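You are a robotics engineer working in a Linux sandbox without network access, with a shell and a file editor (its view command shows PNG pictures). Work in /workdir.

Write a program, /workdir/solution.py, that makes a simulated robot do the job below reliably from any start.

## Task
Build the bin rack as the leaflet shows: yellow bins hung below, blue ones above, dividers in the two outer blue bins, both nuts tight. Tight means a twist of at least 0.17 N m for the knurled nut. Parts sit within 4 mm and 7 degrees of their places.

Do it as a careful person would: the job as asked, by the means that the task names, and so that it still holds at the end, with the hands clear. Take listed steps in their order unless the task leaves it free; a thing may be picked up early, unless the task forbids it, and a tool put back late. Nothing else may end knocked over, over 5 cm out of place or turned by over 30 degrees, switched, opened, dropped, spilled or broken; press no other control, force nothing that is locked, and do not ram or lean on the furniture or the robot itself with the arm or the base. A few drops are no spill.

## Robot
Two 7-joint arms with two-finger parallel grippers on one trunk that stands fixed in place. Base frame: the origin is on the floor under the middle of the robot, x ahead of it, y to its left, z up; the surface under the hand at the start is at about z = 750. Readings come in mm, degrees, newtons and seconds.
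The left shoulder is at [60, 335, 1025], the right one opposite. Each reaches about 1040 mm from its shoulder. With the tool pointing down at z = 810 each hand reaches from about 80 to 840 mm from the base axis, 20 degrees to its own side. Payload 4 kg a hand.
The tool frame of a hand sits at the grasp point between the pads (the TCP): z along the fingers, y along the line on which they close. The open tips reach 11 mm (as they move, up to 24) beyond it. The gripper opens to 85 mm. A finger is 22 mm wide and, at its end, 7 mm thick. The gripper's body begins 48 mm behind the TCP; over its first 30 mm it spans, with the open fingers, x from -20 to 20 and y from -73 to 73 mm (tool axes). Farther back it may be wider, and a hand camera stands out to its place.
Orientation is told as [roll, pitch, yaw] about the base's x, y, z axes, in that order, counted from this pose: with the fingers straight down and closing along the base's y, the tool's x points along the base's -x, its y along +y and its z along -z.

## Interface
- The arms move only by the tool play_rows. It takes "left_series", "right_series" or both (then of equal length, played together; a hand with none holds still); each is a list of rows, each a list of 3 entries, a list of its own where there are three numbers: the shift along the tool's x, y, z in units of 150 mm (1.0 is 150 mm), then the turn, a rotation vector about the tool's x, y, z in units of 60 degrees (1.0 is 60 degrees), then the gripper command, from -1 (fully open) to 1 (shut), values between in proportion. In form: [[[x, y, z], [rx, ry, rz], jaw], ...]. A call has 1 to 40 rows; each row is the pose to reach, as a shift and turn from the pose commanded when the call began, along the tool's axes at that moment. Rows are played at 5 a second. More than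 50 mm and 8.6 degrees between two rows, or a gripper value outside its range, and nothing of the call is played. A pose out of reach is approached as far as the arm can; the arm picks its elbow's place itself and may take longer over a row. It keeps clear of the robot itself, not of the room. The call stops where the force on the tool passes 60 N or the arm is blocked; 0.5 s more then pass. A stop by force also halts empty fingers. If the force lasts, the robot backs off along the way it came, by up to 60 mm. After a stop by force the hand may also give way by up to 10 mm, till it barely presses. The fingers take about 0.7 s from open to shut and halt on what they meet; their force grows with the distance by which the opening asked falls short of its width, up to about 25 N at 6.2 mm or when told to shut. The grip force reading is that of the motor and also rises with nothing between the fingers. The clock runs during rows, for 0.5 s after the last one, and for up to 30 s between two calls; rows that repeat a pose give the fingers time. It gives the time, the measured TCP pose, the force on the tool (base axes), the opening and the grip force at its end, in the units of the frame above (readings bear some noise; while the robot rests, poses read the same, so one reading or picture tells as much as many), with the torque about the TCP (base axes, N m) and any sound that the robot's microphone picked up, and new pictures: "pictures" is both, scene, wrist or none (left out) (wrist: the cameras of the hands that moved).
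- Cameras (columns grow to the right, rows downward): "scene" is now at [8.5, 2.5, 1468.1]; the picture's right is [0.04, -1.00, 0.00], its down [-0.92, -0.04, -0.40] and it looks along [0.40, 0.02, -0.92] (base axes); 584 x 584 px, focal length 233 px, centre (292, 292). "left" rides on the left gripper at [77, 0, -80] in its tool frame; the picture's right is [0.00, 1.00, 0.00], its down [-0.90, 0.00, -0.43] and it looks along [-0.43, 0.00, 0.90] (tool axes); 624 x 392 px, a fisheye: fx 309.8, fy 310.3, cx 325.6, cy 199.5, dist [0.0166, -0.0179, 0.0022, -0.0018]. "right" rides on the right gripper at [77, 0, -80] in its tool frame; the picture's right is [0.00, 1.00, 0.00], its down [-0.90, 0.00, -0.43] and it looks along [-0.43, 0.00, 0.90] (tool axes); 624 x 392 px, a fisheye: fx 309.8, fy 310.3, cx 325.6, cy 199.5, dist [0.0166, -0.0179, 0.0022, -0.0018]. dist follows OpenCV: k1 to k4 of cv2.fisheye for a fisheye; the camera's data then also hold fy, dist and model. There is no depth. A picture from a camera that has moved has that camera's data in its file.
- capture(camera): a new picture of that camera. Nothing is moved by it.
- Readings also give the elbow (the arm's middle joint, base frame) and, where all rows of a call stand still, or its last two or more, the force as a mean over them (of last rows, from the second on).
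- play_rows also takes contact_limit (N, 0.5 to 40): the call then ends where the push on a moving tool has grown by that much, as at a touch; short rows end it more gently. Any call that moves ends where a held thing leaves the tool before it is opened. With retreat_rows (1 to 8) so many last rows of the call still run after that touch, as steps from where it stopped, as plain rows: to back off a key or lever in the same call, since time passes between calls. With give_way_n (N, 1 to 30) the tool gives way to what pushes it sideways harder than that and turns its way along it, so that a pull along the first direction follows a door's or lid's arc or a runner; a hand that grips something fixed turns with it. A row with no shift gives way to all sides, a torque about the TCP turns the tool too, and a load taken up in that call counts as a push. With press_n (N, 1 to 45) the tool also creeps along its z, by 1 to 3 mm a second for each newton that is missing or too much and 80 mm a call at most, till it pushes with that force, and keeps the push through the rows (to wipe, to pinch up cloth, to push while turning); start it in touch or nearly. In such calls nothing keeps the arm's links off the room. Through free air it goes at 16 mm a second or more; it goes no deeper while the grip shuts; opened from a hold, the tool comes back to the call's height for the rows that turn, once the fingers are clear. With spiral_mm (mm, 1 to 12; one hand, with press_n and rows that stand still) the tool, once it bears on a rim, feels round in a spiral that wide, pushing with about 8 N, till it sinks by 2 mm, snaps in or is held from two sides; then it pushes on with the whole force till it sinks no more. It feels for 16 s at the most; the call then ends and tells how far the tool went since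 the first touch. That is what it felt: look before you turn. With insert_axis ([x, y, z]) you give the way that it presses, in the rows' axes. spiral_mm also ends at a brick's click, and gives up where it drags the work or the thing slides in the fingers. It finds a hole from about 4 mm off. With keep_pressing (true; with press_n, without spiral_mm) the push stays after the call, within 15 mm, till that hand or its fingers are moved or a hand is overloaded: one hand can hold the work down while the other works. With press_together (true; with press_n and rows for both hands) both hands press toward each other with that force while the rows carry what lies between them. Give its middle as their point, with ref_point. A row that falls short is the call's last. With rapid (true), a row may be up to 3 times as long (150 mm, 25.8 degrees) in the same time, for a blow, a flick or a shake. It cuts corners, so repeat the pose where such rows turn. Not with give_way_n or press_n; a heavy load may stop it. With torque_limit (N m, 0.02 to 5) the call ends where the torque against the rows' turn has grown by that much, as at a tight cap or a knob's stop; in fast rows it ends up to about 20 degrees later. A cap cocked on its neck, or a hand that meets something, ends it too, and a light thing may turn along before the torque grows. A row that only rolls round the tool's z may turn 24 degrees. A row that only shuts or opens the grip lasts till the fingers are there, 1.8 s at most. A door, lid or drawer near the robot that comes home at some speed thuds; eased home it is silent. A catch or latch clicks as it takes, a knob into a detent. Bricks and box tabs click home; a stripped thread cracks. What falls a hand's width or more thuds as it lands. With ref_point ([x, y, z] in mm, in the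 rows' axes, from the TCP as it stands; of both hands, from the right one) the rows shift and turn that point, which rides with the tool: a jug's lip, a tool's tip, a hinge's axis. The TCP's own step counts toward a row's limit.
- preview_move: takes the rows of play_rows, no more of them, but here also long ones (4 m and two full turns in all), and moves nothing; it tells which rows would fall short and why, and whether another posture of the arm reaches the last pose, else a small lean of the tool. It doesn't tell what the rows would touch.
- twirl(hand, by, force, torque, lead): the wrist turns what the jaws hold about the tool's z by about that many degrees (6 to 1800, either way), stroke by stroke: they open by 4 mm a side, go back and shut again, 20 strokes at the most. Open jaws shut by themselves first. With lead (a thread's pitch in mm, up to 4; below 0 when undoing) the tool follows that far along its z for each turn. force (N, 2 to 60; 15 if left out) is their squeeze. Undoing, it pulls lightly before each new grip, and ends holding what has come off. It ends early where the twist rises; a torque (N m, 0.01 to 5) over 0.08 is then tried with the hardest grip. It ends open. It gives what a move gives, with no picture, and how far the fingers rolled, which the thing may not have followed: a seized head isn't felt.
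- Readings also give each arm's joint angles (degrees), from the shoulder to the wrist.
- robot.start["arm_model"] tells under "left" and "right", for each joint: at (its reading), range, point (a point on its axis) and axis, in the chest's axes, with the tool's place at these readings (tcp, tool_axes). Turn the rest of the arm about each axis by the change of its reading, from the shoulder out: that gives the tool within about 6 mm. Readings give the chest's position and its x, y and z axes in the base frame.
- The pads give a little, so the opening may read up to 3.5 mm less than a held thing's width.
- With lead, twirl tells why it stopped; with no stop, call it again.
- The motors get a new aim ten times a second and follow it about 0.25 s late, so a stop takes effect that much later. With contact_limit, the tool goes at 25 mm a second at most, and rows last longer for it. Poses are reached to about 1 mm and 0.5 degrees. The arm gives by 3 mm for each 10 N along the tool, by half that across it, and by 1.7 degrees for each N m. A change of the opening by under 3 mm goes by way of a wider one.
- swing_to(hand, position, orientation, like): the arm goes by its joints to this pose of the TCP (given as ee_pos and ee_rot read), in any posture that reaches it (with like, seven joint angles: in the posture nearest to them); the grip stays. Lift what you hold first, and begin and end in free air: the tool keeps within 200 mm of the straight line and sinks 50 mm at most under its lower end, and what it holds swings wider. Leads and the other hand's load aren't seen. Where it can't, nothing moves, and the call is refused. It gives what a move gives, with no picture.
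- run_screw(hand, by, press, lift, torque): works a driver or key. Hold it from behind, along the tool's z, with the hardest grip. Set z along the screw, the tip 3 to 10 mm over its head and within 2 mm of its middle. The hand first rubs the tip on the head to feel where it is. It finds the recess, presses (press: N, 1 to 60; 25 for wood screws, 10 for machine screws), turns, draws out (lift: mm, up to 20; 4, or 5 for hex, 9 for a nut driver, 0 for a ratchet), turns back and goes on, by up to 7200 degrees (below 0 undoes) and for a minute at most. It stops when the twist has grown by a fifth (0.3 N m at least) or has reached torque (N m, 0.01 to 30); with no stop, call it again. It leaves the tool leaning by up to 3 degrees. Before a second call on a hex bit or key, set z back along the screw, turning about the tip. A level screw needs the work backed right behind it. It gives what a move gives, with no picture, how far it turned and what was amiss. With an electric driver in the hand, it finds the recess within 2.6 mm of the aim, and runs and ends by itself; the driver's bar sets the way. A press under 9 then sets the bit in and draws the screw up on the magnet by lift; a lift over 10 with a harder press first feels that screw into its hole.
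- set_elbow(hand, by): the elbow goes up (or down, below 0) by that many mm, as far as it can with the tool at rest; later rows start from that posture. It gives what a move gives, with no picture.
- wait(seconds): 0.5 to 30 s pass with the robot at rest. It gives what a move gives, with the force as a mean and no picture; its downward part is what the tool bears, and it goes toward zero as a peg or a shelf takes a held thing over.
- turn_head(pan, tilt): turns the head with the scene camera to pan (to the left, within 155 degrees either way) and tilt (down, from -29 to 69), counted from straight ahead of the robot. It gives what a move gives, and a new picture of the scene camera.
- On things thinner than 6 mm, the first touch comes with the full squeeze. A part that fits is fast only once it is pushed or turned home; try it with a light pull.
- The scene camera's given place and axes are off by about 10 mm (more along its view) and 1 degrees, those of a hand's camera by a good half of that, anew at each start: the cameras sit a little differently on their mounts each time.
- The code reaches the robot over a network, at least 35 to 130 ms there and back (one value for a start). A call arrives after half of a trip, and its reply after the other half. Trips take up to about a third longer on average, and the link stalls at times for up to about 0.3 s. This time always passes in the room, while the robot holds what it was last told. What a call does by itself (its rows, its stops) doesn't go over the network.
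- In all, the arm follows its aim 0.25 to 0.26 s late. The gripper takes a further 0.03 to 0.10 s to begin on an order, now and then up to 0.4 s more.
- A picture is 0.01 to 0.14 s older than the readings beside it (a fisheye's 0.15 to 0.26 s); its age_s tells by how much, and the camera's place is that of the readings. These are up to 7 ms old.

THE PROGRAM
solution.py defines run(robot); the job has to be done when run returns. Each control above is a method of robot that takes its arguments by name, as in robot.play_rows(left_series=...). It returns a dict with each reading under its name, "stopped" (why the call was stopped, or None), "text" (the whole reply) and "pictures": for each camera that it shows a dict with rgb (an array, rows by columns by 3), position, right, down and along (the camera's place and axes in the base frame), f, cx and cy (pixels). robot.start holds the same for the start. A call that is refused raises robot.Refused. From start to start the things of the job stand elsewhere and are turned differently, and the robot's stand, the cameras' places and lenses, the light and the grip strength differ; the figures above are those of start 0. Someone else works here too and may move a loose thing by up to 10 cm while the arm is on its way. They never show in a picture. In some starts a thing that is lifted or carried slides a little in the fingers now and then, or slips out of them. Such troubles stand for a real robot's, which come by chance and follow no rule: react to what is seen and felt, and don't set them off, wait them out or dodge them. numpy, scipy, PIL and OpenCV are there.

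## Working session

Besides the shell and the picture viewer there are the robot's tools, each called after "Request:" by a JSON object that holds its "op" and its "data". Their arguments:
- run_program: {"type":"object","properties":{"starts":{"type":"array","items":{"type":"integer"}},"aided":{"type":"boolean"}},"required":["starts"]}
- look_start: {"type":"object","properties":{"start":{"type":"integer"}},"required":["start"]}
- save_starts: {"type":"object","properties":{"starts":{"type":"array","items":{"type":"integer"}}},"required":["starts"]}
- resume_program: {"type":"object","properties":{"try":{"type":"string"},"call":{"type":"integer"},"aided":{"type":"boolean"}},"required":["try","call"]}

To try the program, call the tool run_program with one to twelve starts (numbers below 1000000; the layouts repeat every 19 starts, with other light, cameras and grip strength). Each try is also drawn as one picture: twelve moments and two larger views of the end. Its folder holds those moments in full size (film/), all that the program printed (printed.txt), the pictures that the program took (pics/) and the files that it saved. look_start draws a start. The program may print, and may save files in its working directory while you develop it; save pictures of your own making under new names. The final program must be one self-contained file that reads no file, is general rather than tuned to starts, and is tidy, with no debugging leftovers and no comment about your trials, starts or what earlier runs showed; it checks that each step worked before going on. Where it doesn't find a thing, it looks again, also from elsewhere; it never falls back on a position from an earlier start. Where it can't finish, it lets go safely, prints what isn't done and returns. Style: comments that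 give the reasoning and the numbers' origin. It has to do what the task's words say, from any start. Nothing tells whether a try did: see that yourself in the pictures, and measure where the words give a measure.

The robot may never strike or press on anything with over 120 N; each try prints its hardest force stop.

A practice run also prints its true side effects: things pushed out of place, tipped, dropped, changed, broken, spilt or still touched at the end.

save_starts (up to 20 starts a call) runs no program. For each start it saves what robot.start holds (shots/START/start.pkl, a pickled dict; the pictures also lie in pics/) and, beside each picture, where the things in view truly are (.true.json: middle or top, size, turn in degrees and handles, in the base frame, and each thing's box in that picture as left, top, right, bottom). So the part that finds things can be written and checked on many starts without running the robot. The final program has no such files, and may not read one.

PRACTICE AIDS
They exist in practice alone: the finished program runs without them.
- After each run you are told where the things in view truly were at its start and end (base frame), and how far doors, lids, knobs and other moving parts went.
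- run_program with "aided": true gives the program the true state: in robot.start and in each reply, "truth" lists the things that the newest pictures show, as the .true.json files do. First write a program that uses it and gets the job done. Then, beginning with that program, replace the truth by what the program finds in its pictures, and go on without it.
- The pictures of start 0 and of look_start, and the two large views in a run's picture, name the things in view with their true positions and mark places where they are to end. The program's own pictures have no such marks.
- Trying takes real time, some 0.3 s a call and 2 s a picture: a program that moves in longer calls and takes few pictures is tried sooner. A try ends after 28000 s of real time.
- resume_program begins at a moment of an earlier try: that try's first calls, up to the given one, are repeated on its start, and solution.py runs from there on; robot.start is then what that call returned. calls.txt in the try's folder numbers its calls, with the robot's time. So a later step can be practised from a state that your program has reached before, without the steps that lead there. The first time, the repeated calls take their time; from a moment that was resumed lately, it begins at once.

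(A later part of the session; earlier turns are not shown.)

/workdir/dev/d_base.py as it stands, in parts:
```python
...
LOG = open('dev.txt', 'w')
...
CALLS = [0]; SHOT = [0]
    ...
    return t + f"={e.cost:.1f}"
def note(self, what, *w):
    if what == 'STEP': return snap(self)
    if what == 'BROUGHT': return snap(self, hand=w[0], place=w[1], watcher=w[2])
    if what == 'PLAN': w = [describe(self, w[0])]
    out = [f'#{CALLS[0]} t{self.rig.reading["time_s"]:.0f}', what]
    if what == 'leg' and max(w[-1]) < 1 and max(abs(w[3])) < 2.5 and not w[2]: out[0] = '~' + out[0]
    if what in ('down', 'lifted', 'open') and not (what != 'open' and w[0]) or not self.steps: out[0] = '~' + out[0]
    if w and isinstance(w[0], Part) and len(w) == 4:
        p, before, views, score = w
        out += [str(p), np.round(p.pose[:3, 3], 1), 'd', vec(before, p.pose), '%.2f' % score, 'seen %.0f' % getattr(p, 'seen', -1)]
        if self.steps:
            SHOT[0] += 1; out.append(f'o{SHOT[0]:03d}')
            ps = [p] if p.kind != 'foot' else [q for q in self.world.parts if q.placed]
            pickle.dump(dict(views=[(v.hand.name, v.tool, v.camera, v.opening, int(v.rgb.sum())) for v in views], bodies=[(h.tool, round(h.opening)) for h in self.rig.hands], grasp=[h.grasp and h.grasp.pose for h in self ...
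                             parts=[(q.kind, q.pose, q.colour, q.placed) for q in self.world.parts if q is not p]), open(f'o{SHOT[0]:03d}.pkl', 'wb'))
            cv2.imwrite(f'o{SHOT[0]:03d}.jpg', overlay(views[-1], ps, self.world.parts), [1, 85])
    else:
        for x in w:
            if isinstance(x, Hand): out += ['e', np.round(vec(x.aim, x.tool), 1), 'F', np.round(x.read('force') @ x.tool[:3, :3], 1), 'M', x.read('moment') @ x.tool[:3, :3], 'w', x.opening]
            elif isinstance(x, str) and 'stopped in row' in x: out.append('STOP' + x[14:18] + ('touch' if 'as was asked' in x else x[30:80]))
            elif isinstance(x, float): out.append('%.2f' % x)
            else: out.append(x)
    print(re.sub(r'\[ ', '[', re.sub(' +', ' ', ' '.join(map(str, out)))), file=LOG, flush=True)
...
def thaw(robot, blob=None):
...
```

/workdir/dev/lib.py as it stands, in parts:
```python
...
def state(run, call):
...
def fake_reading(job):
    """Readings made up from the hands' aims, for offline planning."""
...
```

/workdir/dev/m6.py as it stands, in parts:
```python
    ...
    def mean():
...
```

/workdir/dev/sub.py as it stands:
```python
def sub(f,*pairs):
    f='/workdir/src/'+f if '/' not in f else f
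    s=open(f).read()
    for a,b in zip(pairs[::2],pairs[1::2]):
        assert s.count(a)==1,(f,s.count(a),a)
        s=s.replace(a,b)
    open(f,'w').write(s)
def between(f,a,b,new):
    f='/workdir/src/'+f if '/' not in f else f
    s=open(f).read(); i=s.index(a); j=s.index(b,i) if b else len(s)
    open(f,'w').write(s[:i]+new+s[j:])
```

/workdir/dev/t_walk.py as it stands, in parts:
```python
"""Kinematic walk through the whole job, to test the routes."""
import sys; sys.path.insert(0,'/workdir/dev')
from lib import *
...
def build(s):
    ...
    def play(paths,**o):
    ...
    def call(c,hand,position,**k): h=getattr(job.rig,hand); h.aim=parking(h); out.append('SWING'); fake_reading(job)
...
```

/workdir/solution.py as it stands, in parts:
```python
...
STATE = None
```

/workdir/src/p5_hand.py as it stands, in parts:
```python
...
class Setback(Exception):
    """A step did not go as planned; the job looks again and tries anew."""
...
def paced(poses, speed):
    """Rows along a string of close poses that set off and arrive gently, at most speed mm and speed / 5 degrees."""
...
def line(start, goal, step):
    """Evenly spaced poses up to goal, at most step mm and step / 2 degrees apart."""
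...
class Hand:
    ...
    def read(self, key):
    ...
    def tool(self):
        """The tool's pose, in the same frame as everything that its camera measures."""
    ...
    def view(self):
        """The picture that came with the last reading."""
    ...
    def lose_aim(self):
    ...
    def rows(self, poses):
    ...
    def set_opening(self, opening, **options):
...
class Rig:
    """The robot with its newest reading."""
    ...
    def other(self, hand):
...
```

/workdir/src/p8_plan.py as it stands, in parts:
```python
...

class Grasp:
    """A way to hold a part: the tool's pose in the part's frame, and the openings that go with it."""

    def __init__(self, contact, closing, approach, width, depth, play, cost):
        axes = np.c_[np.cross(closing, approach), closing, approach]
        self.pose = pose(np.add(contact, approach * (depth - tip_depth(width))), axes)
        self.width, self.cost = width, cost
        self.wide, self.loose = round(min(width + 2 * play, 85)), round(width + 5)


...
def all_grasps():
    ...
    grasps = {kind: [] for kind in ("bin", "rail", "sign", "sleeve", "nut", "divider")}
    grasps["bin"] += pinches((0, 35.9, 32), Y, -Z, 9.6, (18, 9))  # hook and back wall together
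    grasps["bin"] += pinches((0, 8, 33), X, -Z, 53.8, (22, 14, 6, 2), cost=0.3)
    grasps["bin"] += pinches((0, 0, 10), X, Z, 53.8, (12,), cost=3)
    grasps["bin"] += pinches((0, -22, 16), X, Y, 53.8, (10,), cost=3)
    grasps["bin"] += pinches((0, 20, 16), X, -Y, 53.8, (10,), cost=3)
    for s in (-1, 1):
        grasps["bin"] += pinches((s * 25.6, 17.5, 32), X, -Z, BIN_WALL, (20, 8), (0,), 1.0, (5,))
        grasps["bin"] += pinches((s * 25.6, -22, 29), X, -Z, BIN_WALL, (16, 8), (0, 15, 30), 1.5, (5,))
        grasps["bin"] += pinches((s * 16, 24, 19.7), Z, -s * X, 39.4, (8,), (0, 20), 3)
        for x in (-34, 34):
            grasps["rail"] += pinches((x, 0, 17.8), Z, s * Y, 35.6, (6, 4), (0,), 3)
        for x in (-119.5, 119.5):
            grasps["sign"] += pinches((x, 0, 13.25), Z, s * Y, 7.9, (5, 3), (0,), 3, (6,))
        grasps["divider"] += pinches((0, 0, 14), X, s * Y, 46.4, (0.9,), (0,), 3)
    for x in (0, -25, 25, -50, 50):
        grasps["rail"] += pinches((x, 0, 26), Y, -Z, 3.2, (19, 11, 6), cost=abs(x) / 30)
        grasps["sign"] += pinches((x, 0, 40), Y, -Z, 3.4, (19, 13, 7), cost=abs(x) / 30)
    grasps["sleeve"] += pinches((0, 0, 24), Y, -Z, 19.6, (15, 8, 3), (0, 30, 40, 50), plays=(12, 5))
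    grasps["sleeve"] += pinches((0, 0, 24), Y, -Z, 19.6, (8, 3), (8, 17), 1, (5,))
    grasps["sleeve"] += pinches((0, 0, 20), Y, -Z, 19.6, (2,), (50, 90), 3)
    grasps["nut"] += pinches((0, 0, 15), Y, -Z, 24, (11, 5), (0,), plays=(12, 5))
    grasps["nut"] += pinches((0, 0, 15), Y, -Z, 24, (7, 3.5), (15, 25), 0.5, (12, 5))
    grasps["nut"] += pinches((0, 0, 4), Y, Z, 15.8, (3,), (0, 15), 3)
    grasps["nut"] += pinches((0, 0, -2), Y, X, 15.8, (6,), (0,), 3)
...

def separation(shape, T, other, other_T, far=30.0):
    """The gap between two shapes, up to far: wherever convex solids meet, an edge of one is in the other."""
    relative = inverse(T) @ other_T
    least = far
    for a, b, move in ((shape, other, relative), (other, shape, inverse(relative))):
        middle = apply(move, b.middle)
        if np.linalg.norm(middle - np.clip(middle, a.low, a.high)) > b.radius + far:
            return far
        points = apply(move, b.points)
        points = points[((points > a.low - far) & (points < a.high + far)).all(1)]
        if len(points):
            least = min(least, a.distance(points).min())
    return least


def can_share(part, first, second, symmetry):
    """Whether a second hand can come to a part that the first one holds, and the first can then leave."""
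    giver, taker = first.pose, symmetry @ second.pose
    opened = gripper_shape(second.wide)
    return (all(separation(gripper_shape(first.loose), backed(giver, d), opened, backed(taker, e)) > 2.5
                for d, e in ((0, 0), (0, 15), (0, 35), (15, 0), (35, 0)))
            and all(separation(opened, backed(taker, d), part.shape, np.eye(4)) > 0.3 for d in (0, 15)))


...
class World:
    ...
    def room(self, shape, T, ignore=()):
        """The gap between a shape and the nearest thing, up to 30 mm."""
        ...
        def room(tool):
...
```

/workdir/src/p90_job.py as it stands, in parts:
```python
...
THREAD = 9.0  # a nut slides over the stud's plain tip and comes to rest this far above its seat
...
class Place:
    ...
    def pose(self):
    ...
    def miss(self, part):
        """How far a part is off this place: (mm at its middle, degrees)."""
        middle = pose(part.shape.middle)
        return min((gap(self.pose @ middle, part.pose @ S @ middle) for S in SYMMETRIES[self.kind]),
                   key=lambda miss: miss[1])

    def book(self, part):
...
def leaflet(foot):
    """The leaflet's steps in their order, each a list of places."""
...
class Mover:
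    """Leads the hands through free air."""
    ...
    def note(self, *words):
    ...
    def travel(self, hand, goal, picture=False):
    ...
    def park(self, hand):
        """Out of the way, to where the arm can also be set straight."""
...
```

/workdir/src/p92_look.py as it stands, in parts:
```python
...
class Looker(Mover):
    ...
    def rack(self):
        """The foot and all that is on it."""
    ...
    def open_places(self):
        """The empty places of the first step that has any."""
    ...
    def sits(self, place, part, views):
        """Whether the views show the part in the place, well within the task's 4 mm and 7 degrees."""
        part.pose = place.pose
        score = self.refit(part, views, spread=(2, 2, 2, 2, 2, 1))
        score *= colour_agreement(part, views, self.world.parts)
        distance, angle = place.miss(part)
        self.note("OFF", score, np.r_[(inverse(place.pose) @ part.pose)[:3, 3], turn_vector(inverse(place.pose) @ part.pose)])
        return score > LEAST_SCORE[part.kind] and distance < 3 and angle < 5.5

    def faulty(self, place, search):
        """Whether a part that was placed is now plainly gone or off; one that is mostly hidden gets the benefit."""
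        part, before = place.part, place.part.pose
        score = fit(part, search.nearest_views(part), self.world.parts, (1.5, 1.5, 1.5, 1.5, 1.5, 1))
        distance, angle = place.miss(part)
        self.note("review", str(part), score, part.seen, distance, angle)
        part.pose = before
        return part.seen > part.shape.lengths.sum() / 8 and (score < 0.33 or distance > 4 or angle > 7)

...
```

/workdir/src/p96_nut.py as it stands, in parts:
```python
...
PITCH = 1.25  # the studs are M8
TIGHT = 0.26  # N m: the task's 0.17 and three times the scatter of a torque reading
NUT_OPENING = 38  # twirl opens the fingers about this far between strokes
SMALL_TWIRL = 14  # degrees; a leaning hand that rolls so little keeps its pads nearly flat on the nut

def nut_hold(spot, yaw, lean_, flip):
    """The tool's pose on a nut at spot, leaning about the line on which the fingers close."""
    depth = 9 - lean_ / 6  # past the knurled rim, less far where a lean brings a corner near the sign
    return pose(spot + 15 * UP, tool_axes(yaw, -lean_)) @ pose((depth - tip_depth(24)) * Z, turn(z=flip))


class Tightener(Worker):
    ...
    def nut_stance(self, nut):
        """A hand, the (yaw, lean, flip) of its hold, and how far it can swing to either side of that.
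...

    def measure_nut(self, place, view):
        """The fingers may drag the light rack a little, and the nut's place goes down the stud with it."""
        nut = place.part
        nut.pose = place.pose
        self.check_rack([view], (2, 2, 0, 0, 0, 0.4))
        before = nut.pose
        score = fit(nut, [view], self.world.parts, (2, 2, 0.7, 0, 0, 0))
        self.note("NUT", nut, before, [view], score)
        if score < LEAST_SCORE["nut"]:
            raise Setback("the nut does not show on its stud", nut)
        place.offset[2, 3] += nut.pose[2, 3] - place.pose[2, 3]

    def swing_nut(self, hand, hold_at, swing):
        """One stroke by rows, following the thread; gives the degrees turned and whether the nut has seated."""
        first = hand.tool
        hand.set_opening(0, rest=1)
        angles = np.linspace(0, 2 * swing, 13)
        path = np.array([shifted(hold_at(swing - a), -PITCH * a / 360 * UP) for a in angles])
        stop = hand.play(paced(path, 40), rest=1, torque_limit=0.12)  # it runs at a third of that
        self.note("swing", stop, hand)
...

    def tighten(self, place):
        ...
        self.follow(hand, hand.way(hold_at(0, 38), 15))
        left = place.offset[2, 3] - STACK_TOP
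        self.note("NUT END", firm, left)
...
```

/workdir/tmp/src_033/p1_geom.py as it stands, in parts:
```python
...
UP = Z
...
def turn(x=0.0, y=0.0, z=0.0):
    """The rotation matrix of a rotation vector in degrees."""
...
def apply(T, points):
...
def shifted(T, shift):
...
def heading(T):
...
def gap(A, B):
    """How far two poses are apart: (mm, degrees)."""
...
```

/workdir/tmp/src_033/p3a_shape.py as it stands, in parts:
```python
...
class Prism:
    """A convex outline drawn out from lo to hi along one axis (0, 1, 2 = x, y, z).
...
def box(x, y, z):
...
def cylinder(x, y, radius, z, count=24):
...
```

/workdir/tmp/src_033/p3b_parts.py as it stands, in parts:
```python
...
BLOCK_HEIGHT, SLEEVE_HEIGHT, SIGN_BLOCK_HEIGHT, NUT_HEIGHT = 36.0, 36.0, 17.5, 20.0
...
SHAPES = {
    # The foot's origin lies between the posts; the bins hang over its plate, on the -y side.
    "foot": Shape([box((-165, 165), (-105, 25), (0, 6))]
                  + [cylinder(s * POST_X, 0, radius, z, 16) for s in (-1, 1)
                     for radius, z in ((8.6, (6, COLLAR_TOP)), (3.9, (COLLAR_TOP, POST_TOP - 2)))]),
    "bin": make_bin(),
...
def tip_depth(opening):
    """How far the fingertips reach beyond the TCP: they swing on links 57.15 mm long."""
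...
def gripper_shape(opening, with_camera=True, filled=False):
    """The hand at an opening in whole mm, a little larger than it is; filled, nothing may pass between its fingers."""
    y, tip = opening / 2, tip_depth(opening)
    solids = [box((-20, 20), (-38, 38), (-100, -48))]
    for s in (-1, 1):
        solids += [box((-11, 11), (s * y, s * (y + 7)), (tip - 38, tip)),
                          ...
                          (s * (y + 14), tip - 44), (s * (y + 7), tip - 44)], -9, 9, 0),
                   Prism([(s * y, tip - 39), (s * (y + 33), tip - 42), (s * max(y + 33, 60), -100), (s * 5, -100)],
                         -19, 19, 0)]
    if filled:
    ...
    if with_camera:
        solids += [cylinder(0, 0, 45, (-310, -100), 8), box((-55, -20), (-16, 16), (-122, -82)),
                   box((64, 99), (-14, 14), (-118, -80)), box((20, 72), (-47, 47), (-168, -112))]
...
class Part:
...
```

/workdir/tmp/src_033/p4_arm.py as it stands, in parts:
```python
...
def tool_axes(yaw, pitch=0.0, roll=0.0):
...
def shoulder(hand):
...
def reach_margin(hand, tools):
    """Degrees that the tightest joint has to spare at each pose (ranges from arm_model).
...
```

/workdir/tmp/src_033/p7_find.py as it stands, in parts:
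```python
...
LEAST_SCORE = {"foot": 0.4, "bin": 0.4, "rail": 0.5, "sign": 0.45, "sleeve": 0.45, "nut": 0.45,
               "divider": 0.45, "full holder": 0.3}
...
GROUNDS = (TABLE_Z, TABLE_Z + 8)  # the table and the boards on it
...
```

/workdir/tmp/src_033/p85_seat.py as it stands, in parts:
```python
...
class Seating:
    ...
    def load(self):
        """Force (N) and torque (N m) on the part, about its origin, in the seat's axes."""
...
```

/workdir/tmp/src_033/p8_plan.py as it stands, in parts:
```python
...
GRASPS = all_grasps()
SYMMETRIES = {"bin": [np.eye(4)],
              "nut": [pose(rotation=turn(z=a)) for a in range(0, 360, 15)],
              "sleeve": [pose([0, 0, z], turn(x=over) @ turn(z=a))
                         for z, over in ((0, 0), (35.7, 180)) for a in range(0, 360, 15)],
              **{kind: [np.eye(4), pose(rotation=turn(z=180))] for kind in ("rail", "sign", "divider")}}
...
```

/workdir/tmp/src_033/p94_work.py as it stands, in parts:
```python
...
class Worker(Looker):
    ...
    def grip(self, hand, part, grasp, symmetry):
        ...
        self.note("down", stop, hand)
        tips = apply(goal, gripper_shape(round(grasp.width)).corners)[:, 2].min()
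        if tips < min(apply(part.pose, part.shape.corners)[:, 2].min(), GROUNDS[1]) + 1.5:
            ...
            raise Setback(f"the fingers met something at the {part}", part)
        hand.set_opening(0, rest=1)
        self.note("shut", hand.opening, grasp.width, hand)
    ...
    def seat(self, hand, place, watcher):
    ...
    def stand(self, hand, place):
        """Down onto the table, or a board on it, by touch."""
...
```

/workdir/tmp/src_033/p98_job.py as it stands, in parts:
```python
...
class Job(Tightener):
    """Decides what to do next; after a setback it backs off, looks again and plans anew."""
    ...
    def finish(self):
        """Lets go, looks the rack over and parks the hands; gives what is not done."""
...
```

```bash
cd /workdir; export OMP_NUM_THREADS=1; pkill -f t_walk; cat tmp/w0.txt tmp/w1.txt | cut -c1-150; cat > tmp/e.py <<'EOF'
import sys; sys.path.insert(0,'/workdir/dev')
from sub import *
sub('p3b_parts.py','''                   Prism([(s * y, tip - 39), (s * (y + 33), tip - 42), (s * max(y + 33, 60), -100), (s * 5, -100)],
                         -19, 19, 0)]''','''                   Prism([(s * y, tip - 39), (s * (y + 15), tip - 42), (s * 38, -100), (s * 5, -100)], -19, 19, 0),
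                   Prism([(s * y, tip - 39), (s * (y + 33), tip - 42), (s * knee[0], knee[1]), (s * 58, -100),
                          (s * 5, -100)], -15, 15, 0)]''',
'''    solids = [box((-20, 20), (-38, 38), (-100, -48))]
''','''    knee = min(63 + opening / 7, 70), -60 - 0.3 * opening  # the outer links' joint stays wide as the fingers shut
    solids = [box((-20, 20), (-38, 38), (-100, -48))]
''','cylinder(0, 0, 45, (-310, -100), 8), box((-55','cylinder(0, 0, 45, (-310, -90), 8), box((-55')
between('p94_work.py','''        tips = apply(goal, gripper_shape''','''        hand.set_opening(0, rest=1)''','''        if stop and gap(hand.tool, goal)[0] > 4:
            raise Setback(f"the fingers met something at the {part}", part)
        tips = apply(goal, gripper_shape(round(grasp.width)).corners)[:, 2].min()
        if stop or tips < min(apply(part.pose, part.shape.corners)[:, 2].min(), GROUNDS[1]) + 1.5:
            # Nearer to the table than a picture can tell: touch it, then allow for the tips' swing.
            swing = tip_depth(grasp.width) - tip_depth(grasp.wide)
            if not stop:
                hand.play(line(hand.aim, shifted(goal, -(swing + 4) * UP), 0.7), contact_limit=2.5)
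            hand.play([shifted(hand.tool, swing * UP)], rest=1)
''')
sub('p90_job.py','''        """How far a part is off this place: (mm at its middle, degrees)."""
        middle = pose(part.shape.middle)
        return min((gap(self.pose @ middle, part.pose @ S @ middle) for S in SYMMETRIES[self.kind]),
                   key=lambda miss: miss[1])''','''        """How far a part is off this place: (mm at its middle, degrees)."""
        shift = part.middle - apply(self.pose, part.shape.middle)
        shift[2] = max(shift[2], 0.4 * shift[2])  # nothing sinks into its seat: that is mostly the picture's error
        return np.linalg.norm(shift), min(gap(self.pose, part.pose @ S)[1] for S in SYMMETRIES[self.kind])''')
sub('p92_look.py','and distance < 3 and angle < 5.5','and distance < 3.5 and angle < 5.5',
'''        part.pose = before
        return part.seen > part.shape.lengths.sum() / 8 and (score < 0.33 or distance > 4 or angle > 7)''',
'''        if part.kind != "bin" or score < LEAST_SCORE["bin"]:  # a bin has play, and its divider's place goes with it
            part.pose = before
        return part.seen > part.shape.lengths.sum() / 8 and (score < 0.33 or distance > 4.5 or angle > 7)''')
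EOF
python tmp/e.py; cat > tmp/t.py <<'EOF'
exec(open('/workdir/dev/lib.py').read())
for k,gs in GRASPS.items():
    bad=[]
    for g in gs:
        s=min(separation(gripper_shape(int(np.ceil(g.width+2))),g.pose@pose([dx,0,0]),SHAPES[k],np.eye(4)) for dx in (-1.5,1.5))
        if s<0: bad.append((round(g.width),np.round(g.pose[:3,3]).astype(int).tolist(),np.round(g.pose[:3,2],1).tolist(),round(s,1)))
    print(k,len(gs),len(bad)); 
    for b in sorted(set(map(str,bad)))[:24]: print('   ',b)
EOF
python tmp/t.py
```

```text
18  | rows 834 height mean 106 p50 92 p90 177 max 209 7s
10 NO LOOKOUT:diL3/0=0.8/bring | rows 663 height mean 105 p50 90 p90 186 max 214 9s
0  | rows 704 height mean 117 p50 116 p90 193 max 223 8s
2  | rows 756 height mean 117 p50 107 p90 191 max 221 8s
4 NO LOOKOUT:diL3/0=0.8/bring | rows 675 height mean 109 p50 92 p90 187 max 218 7s
6  | rows 633 height mean 116 p50 109 p90 195 max 221 7s
8  | rows 626 height mean 112 p50 109 p90 189 max 225 8s
11  | rows 819 height mean 112 p50 93 p90 187 max 252 7s
13  | rows 595 height mean 111 p50 99 p90 191 max 221 8s
1  | rows 766 height mean 102 p50 85 p90 181 max 211 6s
3  | rows 550 height mean 99 p50 82 p90 186 max 217 6s
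5  | rows 753 height mean 98 p50 82 p90 177 max 219 5s
7  | rows 638 height mean 93 p50 80 p90 172 max 219 5s
bin 252 24
    (3, [-26, -14, 43], [0.0, -0.5, -0.9], np.float64(-1.8))
    (3, [-26, -18, 36], [0.0, -0.5, -0.9], np.float64(-1.8))
    (3, [-26, -18, 45], [0.0, -0.3, -1.0], np.float64(-0.0))
    (3, [-26, -20, 37], [0.0, -0.3, -1.0], np.float64(-0.1))
    (3, [-26, -24, 37], [0.0, 0.3, -1.0], np.float64(-1.0))
    (3, [-26, -26, 36], [0.0, 0.5, -0.9], np.float64(-1.8))
    (3, [26, -14, 43], [0.0, -0.5, -0.9], np.float64(-1.8))
    (3, [26, -18, 36], [0.0, -0.5, -0.9], np.float64(-1.8))
    (3, [26, -18, 45], [0.0, -0.3, -1.0], np.float64(-0.0))
    (3, [26, -20, 37], [0.0, -0.3, -1.0], np.float64(-0.1))
    (3, [26, -24, 37], [0.0, 0.3, -1.0], np.float64(-1.0))
    (3, [26, -26, 36], [0.0, 0.5, -0.9], np.float64(-1.8))
rail 332 0
sign 316 0
sleeve 116 0
nut 56 4
    (16, [-19, 0, -2], [1.0, 0.0, 0.0], np.float64(-0.8))
divider 34 0
```

```bash
cd /workdir; export OMP_NUM_THREADS=1; cat > tmp/e.py <<'EOF'
import sys; sys.path.insert(0,'/workdir/dev')
from sub import *
s=open('/workdir/src/p8_plan.py').read()
i=s.index('def separation('); j=s.index('def can_share(')
sep=s[i:j]; s=s[:i]+s[j:]; s=s.replace('class Grasp:',sep+'class Grasp:')
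open('/workdir/src/p8_plan.py','w').write(s)
sub('p8_plan.py','''    for x in (0, -25, 25, -50, 50):
''','''    # On a side wall the pads have to miss the ribs and the lip, even when they are a little off.
    grasps["bin"] = [grasp for grasp in grasps["bin"] if all(
        separation(gripper_shape(round(grasp.width) + 2), grasp.pose @ pose(off * X), SHAPES["bin"], np.eye(4)) > 0
        for off in (-1.5, 1.5))]
    for x in (0, -25, 25, -50, 50):
''','(s * 25.6, -22, 29)','(s * 25.6, -23, 29)')
EOF
python tmp/e.py; rm -f tmp/errands*.pkl; (python dev/t_walk.py 10 18 0 2 4 6 8 12 14 16 > tmp/w0.txt 2>&1 &) ; (python dev/t_walk.py 11 13 1 3 5 7 9 15 17 > tmp/w1.txt 2>&1 &)
cat > dev/m9.py <<'EOF'
DROP = {'rail': 0.3, 'bin': 0.16, 'sleeve': 0.45, 'divider': 0.7, 'sign': 0.4, 'nut': 0.55}
def induce(job):
    """Opens the fingers somewhere on the way, once for some of the parts."""
    rng = np.random.default_rng(int(abs(job.rig.reading['left_ee_pos'][0] * 10 + job.rig.reading['pictures']['left']['rgb'].sum())))
    done = job.__dict__.setdefault('dropped', [])
    follow = Mover.follow
    def dropping(self, hand, path, picture=False):
        part = hand.load
        if part and path is not None and len(path) > 6 and part not in done and not self.setback and not getattr(self, 'skip', 0):
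            done.append(part)
            if rng.random() < DROP[part.kind]:
                self.skip = 1
                k = int(rng.integers(1, len(path)))
                if k > 4: hand.play(path[:k - 4])
                leg = np.array(path[max(0, k - 4):k + 3]); rows = hand.rows(leg)
                for r in rows[min(k, 4) - 1:]: r[2] = float(1 - min(85, hand.grasp.width + 14) / 42.5)
                self.rig.call('play_rows', **{hand.name + '_series': rows + rows[-1:] * 2})
                hand.order = 0; hand.lose_aim(); hand.load = None; part.pose = hand.tool @ hand.grip; hand.set_opening(0)
                self.note('INDUCED', str(part), part.middle.astype(int), f'{k}/{len(path)}')
                raise Setback(f"the {part} slipped out of the fingers", part)
        if part and part not in done: self.skip = 0 if self.setbacks == 0 else 1
        follow(self, hand, path, picture)
    Mover.follow = dropping
    progress = Job.progress
    def p(self): self.skip = 0; progress(self)
    Job.progress = p
TRUTH = {}
_call2 = Rig.call
def call2(self, control, **a):
    r = _call2(self, control, **a)
    if 'truth' in r:
        try: pickle.dump(r['truth'], open(f'truth{CALLS[0]:04d}.pkl', 'wb'))
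        except Exception as e: print(e, file=LOG)
    return r
Rig.call = call2
def run(robot):
    if STATE and robot.start['time_s'] > 1: job, x = thaw(robot)
    else:
        job, x = Job(robot), {}
        if 'truth' in robot.start: induce(job)
    if 'hand' in x:
        try:
            part, place = x['hand'].load, x['place']
            job.seat(x['hand'], place, x['watcher']) if place.carrier else job.stand(x['hand'], place)
            if place in job.open_places(): place.book(part); job.progress()
            job.setback = None
        except Setback as s: job.setback = s; job.note('SETBACK', s)
    job.build()
    undone = job.finish()
    print("Not done: " + "; ".join(undone) + "." if undone else "The rack is built and both nuts are tight.")
EOF
dev/mk.sh dev/m9.py runs/033_start30/state0693.bin; cat > tmp/t.py <<'EOF'
exec(open('/workdir/dev/lib.py').read())
job,x=state('033_start30',693); fake_reading(job)
nut=[p for p in job.steps[-1] if not p.tight][0].part
print(nut.pose[:3,3]); t=time.time(); h,a,s=job.nut_stance(nut); print(h.name,a,s,time.time()-t)
sys.path.insert(0,'/workdir/dev')
for L in range(19):
    ps,_=pickle.load(open(f'/workdir/tmp/world{L}.pkl','rb')); F=Part(*ps[0]); F.pose=pose(F.pose[:3,3],turn(z=heading(F.pose)))
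    job.steps=leaflet(F); job.world.parts=[F]; job.world.clutter=_
    for st in job.steps:
        for pl in st: p=Part(pl.kind,pl.pose,pl.colour); pl.book(p); job.world.parts.append(p)
    o=[]
    for pl in job.steps[-1]:
        try: h,a,s=job.nut_stance(pl.part); o.append((h.name[0],round(a[0]),a[1:],s))
        except Setback as e: o.append(str(e))
    print(L,o)
EOF
python tmp/t.py
```

```text
2634 solution.py
[769.19  21.15 902.88]
left (np.float64(-23.871813959938333), 30, 180) 55 0.05172395706176758
0 [('l', -22, (0, 180), 180), ('r', 19, (0, 180), 180)]
1 [('l', -48, (0, 180), 180), ('r', 25, (0, 180), 180)]
2 [('r', 17, (0, 180), 180), ('l', -20, (0, 180), 180)]
3 [('l', -23, (10, 180), 55), ('r', 20, (0, 180), 180)]
4 [('l', -13, (0, 180), 180), ('r', 18, (0, 180), 180)]
5 [('l', -28, (0, 180), 180), ('l', -47, (0, 180), 180)]
6 [('l', -27, (0, 180), 180), ('r', 7, (0, 180), 180)]
7 [('r', 25, (10, 180), 55), ('r', 36, (0, 180), 180)]
8 [('l', -15, (0, 180), 180), ('r', 20, (0, 180), 180)]
9 [('l', -17, (0, 180), 180), ('r', 24, (0, 180), 180)]
10 [('l', -13, (0, 180), 180), ('r', 19, (0, 180), 180)]
11 [('r', 35, (0, 180), 180), ('l', -24, (30, 180), 55)]
12 [('r', 20, (0, 180), 180), ('l', -33, (0, 180), 180)]
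13 [('l', -18, (0, 180), 180), ('r', 16, (0, 180), 180)]
14 [('l', -17, (0, 180), 180), ('r', 21, (0, 180), 180)]
15 [('l', -27, (0, 180), 180), ('r', 12, (0, 180), 180)]
16 [('l', -27, (0, 180), 180), ('r', 12, (0, 180), 180)]
17 [('l', -42, (0, 180), 180), ('l', -25, (10, 180), 55)]
18 [('l', -31, (0, 180), 180), ('l', -18, (10, 180), 55)]
```

Request:
{"op": "resume_program", "data": {"try": "033_start30", "call": 693}}

```text
start 30: the program ran to its end; ended at 2142 s after 142 calls; force stops 0; side effects: none; picture: runs/035_start30/film.png
truly, at the start (base frame, mm): rack foot middle [632.0, -54.0, 830.0], turned 14.0 degrees; bin rail middle [658.0, -345.0, 779.0], turned 0.0 degrees; small bin middle [524.0, 284.0, 778.0], turned 110.0 degrees; small bin middle [646.0, 193.0, 778.0], turned -88.0 degrees; small bin middle [650.0, 117.0, 778.0], turned -88.0 degrees; small bin middle [758.0, 198.0, 778.0], turned -88.0 degrees; spacer sleeve middle [554.0, -391.0, 776.0], turned 1.0 degrees; bin divider middle [745.0, 121.0, 782.0], turned -88.0 degrees; bin rail middle [738.0, -426.0, 779.0], turned -3.0 degrees; small bin middle [534.0, 189.0, 778.0], turned -88.0 degrees; small bin middle [538.0, 113.0, 778.0], turned -88.0 degrees; small bin middle [667.0, 288.0, 778.0], turned -176.0 degrees; small bin middle [755.0, 274.0, 778.0], turned -88.0 degrees; spacer sleeve middle [707.0, -477.0, 768.0], turned -173.0 degrees; bin divider middle [790.0, 123.0, 782.0], turned -88.0 degrees; header sign middle [642.0, -557.0, 776.0], turned 16.0 degrees
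truly, at the end (base frame, mm): rack foot middle [632.0, -53.0, 830.0], turned 14.0 degrees; bin rail middle [623.0, -14.0, 791.0], turned 14.0 degrees; small bin middle [600.0, -58.0, 788.0], turned 14.0 degrees; small bin middle [664.0, -41.0, 788.0], turned 14.0 degrees; small bin middle [534.0, -74.0, 788.0], turned 14.0 degrees; small bin middle [731.0, -24.0, 788.0], turned 14.0 degrees; spacer sleeve middle [768.0, 23.0, 824.0], turned 58.0 degrees; bin divider middle [732.0, -26.0, 868.0], turned 14.0 degrees; bin rail middle [623.0, -14.0, 863.0], turned 14.0 degrees; small bin middle [600.0, -57.0, 860.0], turned 14.0 degrees; small bin middle [666.0, -40.0, 860.0], turned 14.0 degrees; small bin middle [534.0, -74.0, 860.0], turned 14.0 degrees; small bin middle [732.0, -23.0, 860.0], turned 14.0 degrees; spacer sleeve middle [478.0, -51.0, 824.0], turned -81.0 degrees; bin divider middle [535.0, -76.0, 868.0], turned -166.0 degrees; header sign middle [623.0, -14.0, 904.0], turned 14.0 degrees
The rack is built and both nuts are tight.
```

```bash
cd /workdir; cat tmp/w0.txt tmp/w1.txt | cut -c1-250; d=$(ls -d runs/035*); grep -v '^~' $d/dev.txt | grep -v 'refit foot' | cut -c1-200 | head -90
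```

```text
10 NO LOOKOUT:diL3/0=0.8/bring | rows 772 height mean 112 p50 104 p90 191 max 217 8s
18  | rows 888 height mean 108 p50 93 p90 183 max 209 8s
0  | rows 702 height mean 117 p50 115 p90 193 max 223 7s
2  | rows 772 height mean 117 p50 110 p90 191 max 221 7s
4 NO LOOKOUT:diL3/0=0.8/bring | rows 676 height mean 109 p50 92 p90 188 max 217 7s
6  | rows 648 height mean 118 p50 114 p90 198 max 221 7s
8 NO LOOKOUT:diL3/0=0.8/bring NO LOOKOUT:diL3/0=1.7/bring | rows 624 height mean 112 p50 108 p90 188 max 225 8s
12  | rows 648 height mean 97 p50 80 p90 183 max 215 6s
14  | rows 671 height mean 113 p50 111 p90 189 max 216 7s
16  | rows 666 height mean 121 p50 130 p90 195 max 221 7s
11 NO LOOKOUT:diL3/30=3.0/bring | rows 779 height mean 111 p50 93 p90 189 max 252 7s
13  | rows 595 height mean 111 p50 99 p90 191 max 221 9s
1  | rows 765 height mean 102 p50 87 p90 180 max 211 6s
3  | rows 553 height mean 100 p50 85 p90 186 max 219 5s
5  | rows 773 height mean 98 p50 82 p90 176 max 219 5s
7  | rows 637 height mean 93 p50 80 p90 172 max 219 5s
9 NO LOOKOUT:diL3/0=0.8/bring | rows 641 height mean 114 p50 118 p90 190 max 216 8s
15 NO LOOKOUT:diL3/0=0.8/bring | rows 667 height mean 115 p50 110 p90 192 max 222 8s
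17  | rows 741 height mean 107 p50 92 p90 185 max 201 6s
SNAP 693
#693 t1739 STANCE left -23.87 30 180 55
#695 t1741 NUT nut [768.3 20.4 903.2] d [-0.61 -0.34 0.35 0. 0. 0. ] 0.76 seen 39 o002
#696 t1742 NUT nut [768.3 21.2 903.4] d [-0.84 -0.45 0.16 0. 0. 0. ] 0.80 seen 39 o004
  #699 play_rows {'torque_limit': 0.12} | 
#699 t1752 swing None e [0.5 0.1 0.5 -0.1 0.1 -0.1] F [2.3 -0.7 0.8] M [0.04 0.03 0.01] w 24.9
#701 t1756 NUT nut [768.2 20.6 903.1] d [-0.69 -0.27 0.08 0. 0. 0. ] 0.76 seen 39 o006
  #704 play_rows {'torque_limit': 0.12} | 
#704 t1765 swing None e [-0.4 -0.3 0.2 -0. -0.3 0. ] F [-0.7 1.2 -0.6] M [0.02 -0.03 0.02] w 24.3
#706 t1770 NUT nut [768.2 20.7 903. ] d [-0.6 -0.47 0.29 0. 0. 0. ] 0.74 seen 39 o008
  #709 play_rows {'torque_limit': 0.12} | 
#709 t1779 swing None e [0.9 0.2 -0.7 0.2 0.3 -0.1] F [2. -3.6 0.1] M [-0.01 0.03 -0.08] w 24.8
#711 t1784 NUT nut [768.5 20.9 902.8] d [-0.52 -0.35 0.19 0. 0. 0. ] 0.77 seen 39 o010
  #714 play_rows {'torque_limit': 0.12} | 
#714 t1793 swing None e [-0.3 0.3 -0.4 0. 0. -0.1] F [-1.2 -1.1 -2.3] M [-0. -0.02 -0.01] w 24.7
#716 t1797 NUT nut [768.2 20.6 902.4] d [-0.66 -0.3 -0.04 0. 0. 0. ] 0.76 seen 39 o012
  #719 play_rows {'torque_limit': 0.12} | 
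#719 t1807 swing None e [-0.6 -0.2 0.3 0.2 -0.1 -0.1] F [0.9 -3.2 -0.1] M [-0.03 -0.03 -0.04] w 24.5
#721 t1811 NUT nut [768.4 21. 901.8] d [-0.72 -0.38 -0.17 0. 0. 0. ] 0.79 seen 39 o014
  #724 play_rows {'torque_limit': 0.12} | 
#724 t1821 swing None e [-0.2 0.5 0. 0.1 -0. -0.1] F [-2.2 0. -0.9] M [0.08 -0.06 0.01] w 24.9
#726 t1825 NUT nut [768. 21.4 901.8] d [-0.52 -0.43 0.33 0. 0. 0. ] 0.76 seen 39 o016
  #729 play_rows {'torque_limit': 0.12} | 
#729 t1835 swing None e [-0.7 -0.1 0.3 -0.1 -0. -0.1] F [-1.6 -0. 1.3] M [0.04 -0.03 0.03] w 24.8
#731 t1840 NUT nut [767.9 21.5 901.3] d [-0.65 -0.32 -0.05 0. 0. 0. ] 0.74 seen 39 o018
  #734 play_rows {'torque_limit': 0.12} | 
#734 t1850 swing None e [0.3 0.1 -0.2 0.1 -0. 0. ] F [0.4 -0.5 -0.9] M [-0.04 -0.02 -0.01] w 24.1
#736 t1854 NUT nut [767.9 21.7 900.9] d [-0.64 -0.17 -0.04 0. 0. 0. ] 0.78 seen 39 o020
  #739 play_rows {'torque_limit': 0.12} | 
#739 t1864 swing None e [-0.1 -0.1 -0.1 -0.1 0.1 -0.1] F [-0.3 3.1 -0.3] M [-0.06 0.05 -0.02] w 24.7
#741 t1868 NUT nut [768. 21.4 900.8] d [-0.74 -0.38 0.22 0. 0. 0. ] 0.73 seen 39 o022
  #744 play_rows {'torque_limit': 0.12} | 
#744 t1877 swing None e [-0.2 -0. -0. 0. 0. -0. ] F [0.2 -1. 0.2] M [-0.02 -0. -0. ] w 25.1
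#746 t1882 NUT nut [768.1 21.5 900.4] d [-0.63 -0.5 -0.01 0. 0. 0. ] 0.79 seen 39 o024
  #749 play_rows {'torque_limit': 0.12} | 
#749 t1891 swing None e [0.9 0.2 -0.6 0.1 0.3 0.1] F [0.7 -0.2 -3.4] M [-0.06 -0.02 0. ] w 24.1
#751 t1895 NUT nut [768. 21.5 900. ] d [-0.61 -0.46 -0.02 0. 0. 0. ] 0.79 seen 39 o026
  #754 play_rows {'torque_limit': 0.12} | 
#754 t1905 swing None e [0.1 0.2 -0.3 0. -0.1 0.2] F [0.5 -1.5 -0.9] M [0.02 0.02 -0.04] w 24.8
#756 t1909 NUT nut [768.1 21.3 899.6] d [-0.75 -0.5 -0.02 0. 0. 0. ] 0.69 seen 39 o028
  #759 play_rows {'torque_limit': 0.12} | 
#759 t1919 swing None e [-0.5 -0. -0.2 0.1 -0.3 -0.2] F [-2.8 1.1 -3.1] M [-0.01 -0.05 -0.02] w 24.7
#761 t1923 NUT nut [767.9 21.3 899.2] d [-0.64 -0.5 0.05 0. 0. 0. ] 0.76 seen 39 o030
  #764 play_rows {'torque_limit': 0.12} | 
#764 t1933 swing None e [-0. -0.1 -0.8 0.1 0.3 -0. ] F [2.4 -2.9 -0.6] M [0.01 -0.07 -0.07] w 24.1
#766 t1938 NUT nut [767.9 21.4 898.7] d [-0.66 -0.49 -0.13 0. 0. 0. ] 0.76 seen 39 o032
  #769 play_rows {'torque_limit': 0.12} | 
#769 t1947 swing None e [0.3 0.1 0.3 0. -0.1 0.1] F [1. 1.3 0.6] M [0.05 0. 0.04] w 24.7
#771 t1952 NUT nut [767.6 21.9 898.4] d [-0.68 -0.54 0.08 0. 0. 0. ] 0.73 seen 39 o034
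  #774 play_rows {'torque_limit': 0.12} | 
#774 t1961 swing None e [-0.6 0. -0.9 0.1 -0.3 -0.4] F [-2.8 0.3 -1.7] M [-0.06 -0.04 -0.01] w 24.9
#776 t1965 NUT nut [767.6 22.2 898.1] d [-0.7 -0.47 0.02 0. 0. 0. ] 0.73 seen 39 o036
  #779 play_rows {'torque_limit': 0.12} | 
#779 t1975 swing None e [-0.3 0.1 -0.2 -0.1 -0.2 -0.2] F [-1.2 2.8 -0.8] M [-0.01 -0.02 0.01] w 24.4
#781 t1979 NUT nut [767.8 22.2 897.6] d [-0.56 -0.51 -0.11 0. 0. 0. ] 0.84 seen 39 o038
  #784 play_rows {'torque_limit': 0.12} | 
#784 t1988 swing None e [0. -0. -0.3 -0. -0.1 -0.1] F [-1.2 -0.3 3. ] M [0.02 -0.02 0.01] w 24.8
#786 t1992 NUT nut [767.2 22.8 897.1] d [-0.5 -0.47 -0.12 0. 0. 0. ] 0.76 seen 39 o040
  #789 play_rows {'torque_limit': 0.12} | 
#789 t2002 swing None e [-0.2 -0.2 -0.5 0. -0. -0. ] F [0.5 -1.3 -1.4] M [-0.06 -0. -0.04] w 24.6
#791 t2006 NUT nut [767.8 22.3 896.9] d [-0.55 -0.33 0.17 0. 0. 0. ] 0.75 seen 39 o042
  #794 play_rows {'torque_limit': 0.12} | stopped in row 22 (left hand): the torque grew by the amount asked; the commanded pose is now the measured one
#794 t2016 swing STOP 22 the torque grew by the amount asked; the commande e [0. 0. 0. 0. 0. 0.] F [1.5 -0.3 1.1] M [-0.05 0.01 -0. ] w 24.6
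#796 t2020 NUT nut [767.9 22. 896.6] d [-0.42 -0.53 0.13 0. 0. 0. ] 0.79 seen 39 o044
  #798 twirl {'hand': 'left', 'by': 14, 'force': 15, 'torque': 0.26, 'lead': 1.25} | fingers rolled: 1.0 / strokes: 2 / stopped: the twist at the wrist rose to the torque asked for
#800 t2035 NUT nut [767.6 22.3 896.5] d [-0.42 -0.28 -0.1 0. 0. 0. ] 0.76 seen 39 o046
  #802 twirl {'hand': 'left', 'by': 14, 'force': 15, 'torque': 0.26, 'lead': 1.25} | fingers rolled: 14.0 / strokes: 2
#804 t2051 NUT nut [767.6 22.1 896.5] d [-0.76 -0.4 0.07 0. 0. 0. ] 0.76 seen 39 o048
  #807 play_rows {'torque_limit': 0.12} | stopped in row 3 (left hand): the torque grew by the amount asked; the commanded pose is now the measured one
#807 t2057 swing STOP 3 (the torque grew by the amount asked; the commanded e [0. 0. 0. 0. 0. 0.] F [0.2 -1.5 -0.4] M [0.04 0.01 0.04] w 24.7
#809 t2061 NUT nut [767.8 22.6 896.4] d [-0.49 -0.15 -0.08 0. 0. 0. ] 0.75 seen 39 o050
  #811 twirl {'hand': 'left', 'by': 14, 'force': 15, 'torque': 0.26, 'lead': 1.25} | fingers rolled: 2.0 / strokes: 2 / stopped: the twist at the wrist rose to the torque asked for
#813 t2076 NUT nut [767.7 22.2 896.4] d [-0.76 -0.39 0.01 0. 0. 0. ] 0.73 seen 39 o052
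  #815 twirl {'hand': 'left', 'by': 14, 'force': 15, 'torque': 0.26, 'lead': 1.25} | fingers rolled: 2.0 / strokes: 2 / stopped: the twist at the wrist rose to the torque asked for
#817 t2092 NUT nut [767.5 22.2 896.6] d [-0.72 -0.34 0.13 0. 0. 0. ] 0.76 seen 39 o054
#818 t2094 NUT END 2 2.69
#832 t2121 review rail 0.50 84.74 1.62 1.39
#832 t2121 review yellow bin 0.72 427.84 0.45 1.67
#832 t2121 review yellow bin 0.70 455.96 0.20 1.52
#832 t2121 review yellow bin 0.73 285.32 2.28 3.45
#832 t2121 review yellow bin 0.69 202.66 0.97 3.02
#832 t2121 review sleeve 0.80 41.60 0.65 0.52
#832 t2121 review sleeve 0.99 6.00 0.39 0.07
#832 t2121 review rail 0.64 222.24 0.26 0.20
#832 t2121 review blue bin 0.64 709.86 0.81 1.19
#832 t2121 review blue bin 0.63 1169.63 0.47 1.48
#832 t2121 review blue bin 0.60 1075.35 0.35 1.65
#832 t2121 review blue bin 0.60 630.39 0.51 0.68
#832 t2121 review divider 0.74 194.46 1.90 0.61
#832 t2121 review divider 0.76 212.00 2.34 0.70
```

```bash
cd /workdir; export OMP_NUM_THREADS=1; cat > tmp/e.py <<'EOF'
import sys; sys.path.insert(0,'/workdir/dev')
from sub import *
between('p96_nut.py','def nut_hold(','    def measure_nut','''def nut_hold(spot, yaw, lean_):
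    """The tool's pose on a nut at spot, leaning about the line on which the fingers close."""
    depth = 9 - lean_ / 6  # past the knurled rim, less far where a lean brings a corner near the sign
    return pose(spot + 15 * UP, tool_axes(yaw, -lean_)) @ pose((depth - tip_depth(24)) * Z, turn(z=180))


class Tightener(Worker):
    """Runs a nut down its stud.  The last twist is always twirl's, whose grip is harder than that of rows.

    Upright, the wrist can roll all round.  A far stud is reached only with a lean, and there
    the whole hand has to swing about the stud instead, or the pads would tip the rack.
    """

    def least_lean(self, hand, nut, yaw, swing):
        """The lean at which a hand can swing so far to either side of yaw, or None."""
        gripper = gripper_shape(NUT_OPENING)
        for lean_ in range(0, 31, 2):
            tools = np.array([nut_hold(nut.pose[:3, 3], yaw + a, lean_) for a in np.linspace(-swing, swing, 13)])
            if (min(reach_margin(hand.name, shifted(tools, h * UP)).min() for h in (-THREAD, 35)) > 9
                    and min(self.world.room(gripper, shifted(T, NUT_HEIGHT * UP), [nut]) for T in tools) > 3):
                return lean_
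        return None

    def nut_stance(self, nut):
        """The hand that is most upright at a nut, its yaw, its lean for twirl, and its swing with the lean for that."""
        stances = []
        for hand in self.rig.hands:
            way = nut.pose[:3, 3] - shoulder(hand.name)
            yaw = np.degrees(np.arctan2(way[1], way[0]))
            for swing in (55, 40, 25):
                leans = [self.least_lean(hand, nut, yaw, angle) for angle in (SMALL_TWIRL, swing)]
                if None not in leans:
                    stances.append((leans[0] + np.linalg.norm(way) / 1000, hand, yaw, leans[0], swing, leans[1]))
                    break
        if not stances:
            raise Setback("no hand can turn the nut")
        return min(stances, key=lambda stance: stance[0])[1:]

''')
between('p96_nut.py','    def swing_nut','        left = place.offset','''    def onto_nut(self, hand, hold):
        if hand.play(hand.way(shifted(hold, 3 * UP)) + [hold], rest=1):
            raise Setback("the fingers met something at the nut")

    def swing_nut(self, hand, nut, yaw, lean_, swing):
        """One stroke by rows, following the thread; gives the degrees turned and whether the nut has seated."""
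        path = [nut_hold(nut.pose[:3, 3] - PITCH * angle / 360 * UP, yaw + swing - angle, lean_)
                for angle in np.linspace(0, 2 * swing, 13)]
        self.onto_nut(hand, path[0])
        hand.set_opening(0, rest=1)
        stop = hand.play(paced(path, 40), rest=1, torque_limit=0.12)  # a free nut takes a third of that
        self.note("swing", stop, hand)
        return gap(path[0], hand.tool)[1], bool(stop)

    def twirl_nut(self, hand, nut, yaw, lean_):
        """Gives the degrees turned and why twirl stopped, if it did."""
        self.onto_nut(hand, nut_hold(nut.pose[:3, 3], yaw + SMALL_TWIRL / 2, lean_))
        reply = self.rig.call("twirl", hand=hand.name, by=SMALL_TWIRL if lean_ else 900, force=15,
                              torque=TIGHT, lead=PITCH)
        hand.lose_aim()
        return reply["fingers rolled"], reply["stopped"] or ""

    def tighten(self, place):
        nut = place.part
        nut.pose = place.pose
        hand, yaw, lean_, swing, swing_lean = self.nut_stance(nut)
        self.note("STANCE", hand.name, yaw, lean_, swing, swing_lean)

        def over(height):
            return nut_hold(nut.pose[:3, 3] + height * UP, yaw, lean_)

        self.park(self.rig.other(hand))
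        hand.order = NUT_OPENING
        self.travel(hand, over(35), picture=True)
        self.measure_nut(place, hand.view())
        free, firm = True, 0  # firm: how often in a row a freshly set hand has met the full twist
        for _ in range(70):  # the thread is some six turns long
            if lean_ and free:
                turned, seated = self.swing_nut(hand, nut, yaw, swing_lean, swing)
                free = not seated
                if seated: self.note("PROBE", hand, nut, yaw, swing_lean, 1)
            else:
                turned, stop = self.twirl_nut(hand, nut, yaw, lean_)
                free, firm = not stop, firm + 1 if "torque asked for" in stop else 0
            hand.set_opening(NUT_OPENING)
            self.follow(hand, hand.way(over(3)), picture=True)
            place.offset[2, 3] -= PITCH * turned / 360
            self.measure_nut(place, hand.view())
            if firm == 2:
                break
        self.note("PROBE", hand, nut, yaw, swing_lean, -1)
        self.follow(hand, hand.way(over(38), 15))
''')
sub('/workdir/dev/d_base.py',"    if what == 'PLAN':","    if what == 'PROBE': return probe(self, *w) if PROBING else None\n    if what == 'PLAN':","def note(self, what, *w):",'''PROBING = []
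def probe(job, hand, nut, yaw, lean_, way):
    """The twist about the stud against the hand's turn, in small steps."""
    spot = nut.pose[:3, 3]
    for way in ([1] if way > 0 else [1, -1]):
        hand.set_opening(NUT_OPENING); job.onto_nut(hand, nut_hold(spot, yaw, lean_))
        def twist():
            w = []
            for _ in range(4): job.rig.call('wait', seconds=0.5); w.append(hand.wrench)
            f, m = np.mean(w, 0).reshape(2, 3)
            return (m + np.cross(hand.tool[:3, 3] - spot, f) / 1000)[2]
        zero = twist(); hand.set_opening(0, rest=1); out = []
        for a in (0, 1, 2, 3, 4, 6, 8, 12, 16, 22, 30):
            hand.play(line(hand.aim, nut_hold(spot, yaw - way * a, lean_), 3), rest=1); out.append('%d:%.2f' % (a, twist() - zero))
        print('PROBE', way, lean_, ' '.join(out), file=LOG, flush=True)
        hand.set_opening(NUT_OPENING); job.follow(hand, hand.way(nut_hold(spot + 3 * UP, yaw, lean_)))
def note(self, what, *w):''')
sub('/workdir/dev/m9.py',"    if STATE and robot.start['time_s'] > 1: job, x = thaw(robot)\n","""    if STATE and robot.start['time_s'] > 1:
        job, x = thaw(robot); PROBING.append(1)
        far = [p for p in job.steps[-1] if not p.tight][0]; near = [p for p in job.steps[-1] if p.tight][0]
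        job.tighten(far); job.tighten(near); return
""")
EOF
python tmp/e.py; grep -n '"stopped"\|stopped' runs/035_start30/dev.txt | head -2 | cut -c1-200;  dev/mk.sh dev/m9.py runs/033_start30/state0693.bin; cat > tmp/t.py <<'EOF'
exec(open('/workdir/dev/lib.py').read())
job,x=state('033_start30',693); fake_reading(job)
for L in range(19):
    ps,_=pickle.load(open(f'/workdir/tmp/world{L}.pkl','rb')); F=Part(*ps[0]); F.pose=pose(F.pose[:3,3],turn(z=heading(F.pose)))
    job.steps=leaflet(F); job.world.parts=[F]; job.world.clutter=_
    for st in job.steps:
        for pl in st: p=Part(pl.kind,pl.pose,pl.colour); pl.book(p); job.world.parts.append(p)
    o=[]
    for pl in job.steps[-1]:
        try: h,*a=job.nut_stance(pl.part); o.append((h.name[0],*np.round(a).astype(int).tolist()))
        except Setback as e: o.append(str(e))
    print(L,o,end='; ')
EOF
python tmp/t.py; grep -n "stopped" start0/*.txt 2>/dev/null | head -2; python - <<'EOF'
import pickle
s=pickle.load(open('/workdir/shots/0/start.pkl','rb')); print(s.keys())
EOF
```

```text
83:  #794 play_rows {'torque_limit': 0.12} | stopped in row 22 (left hand): the torque grew by the amount asked; the commanded pose is now the measured one
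87:  #798 twirl {'hand': 'left', 'by': 14, 'force': 15, 'torque': 0.26, 'lead': 1.25} | fingers rolled: 1.0 / strokes: 2 / stopped: the twist at the wrist rose to the torque asked for
2669 solution.py
0 [('l', -22, 0, 55, 0), ('r', 19, 0, 55, 0)]; 1 [('l', -48, 0, 55, 0), ('r', 25, 0, 55, 0)]; 2 [('r', 17, 0, 55, 0), ('l', -20, 0, 55, 0)]; 3 [('l', -23, 2, 55, 2), ('r', 20, 0, 55, 0)]; 4 [('l', -13, 0, 55, 0), ('r', 18, 0, 55, 0)]; 5 [('l', -28, 0, 55, 0), ('l', -47, 0, 55, 0)]; 6 [('l', -27, 0, 55, 0), ('r', 7, 0, 55, 0)]; 7 [('r', 25, 6, 55, 10), ('r', 36, 0, 55, 0)]; 8 [('l', -15, 0, 55, 0), ('r', 20, 0, 55, 0)]; 9 [('l', -17, 0, 55, 0), ('r', 24, 0, 55, 0)]; 10 [('l', -13, 0, 55, 0), ('r', 19, 0, 55, 0)]; 11 [('r', 35, 0, 55, 0), ('l', -24, 16, 55, 30)]; 12 [('r', 20, 0, 55, 0), ('l', -33, 0, 55, 0)]; 13 [('l', -18, 0, 55, 0), ('r', 16, 0, 55, 0)]; 14 [('l', -17, 0, 55, 0), ('r', 21, 0, 55, 0)]; 15 [('l', -27, 0, 55, 0), ('r', 12, 0, 55, 0)]; 16 [('l', -27, 0, 55, 0), ('r', 12, 0, 55, 0)]; 17 [('l', -42, 0, 55, 0), ('l', -25, 6, 55, 10)]; 18 [('l', -31, 0, 55, 0), ('l', -18, 4, 55, 6)]; dict_keys(['stopped', 'text', 'time_s', 'left_ee_pos', 'left_ee_rot', 'left_force', 'left_moment', 'left_gripper_width', 'left_grip_force', 'left_joint angles', 'left_elbow', 'right_ee_pos', 'right_ee_rot', 'right_force', 'right_moment', 'right_gripper_width', 'right_grip_force', 'right_joint angles', 'right_elbow', 'chest position', 'chest axes', 'head pan, tilt', 'pictures', 'arm_model'])
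```

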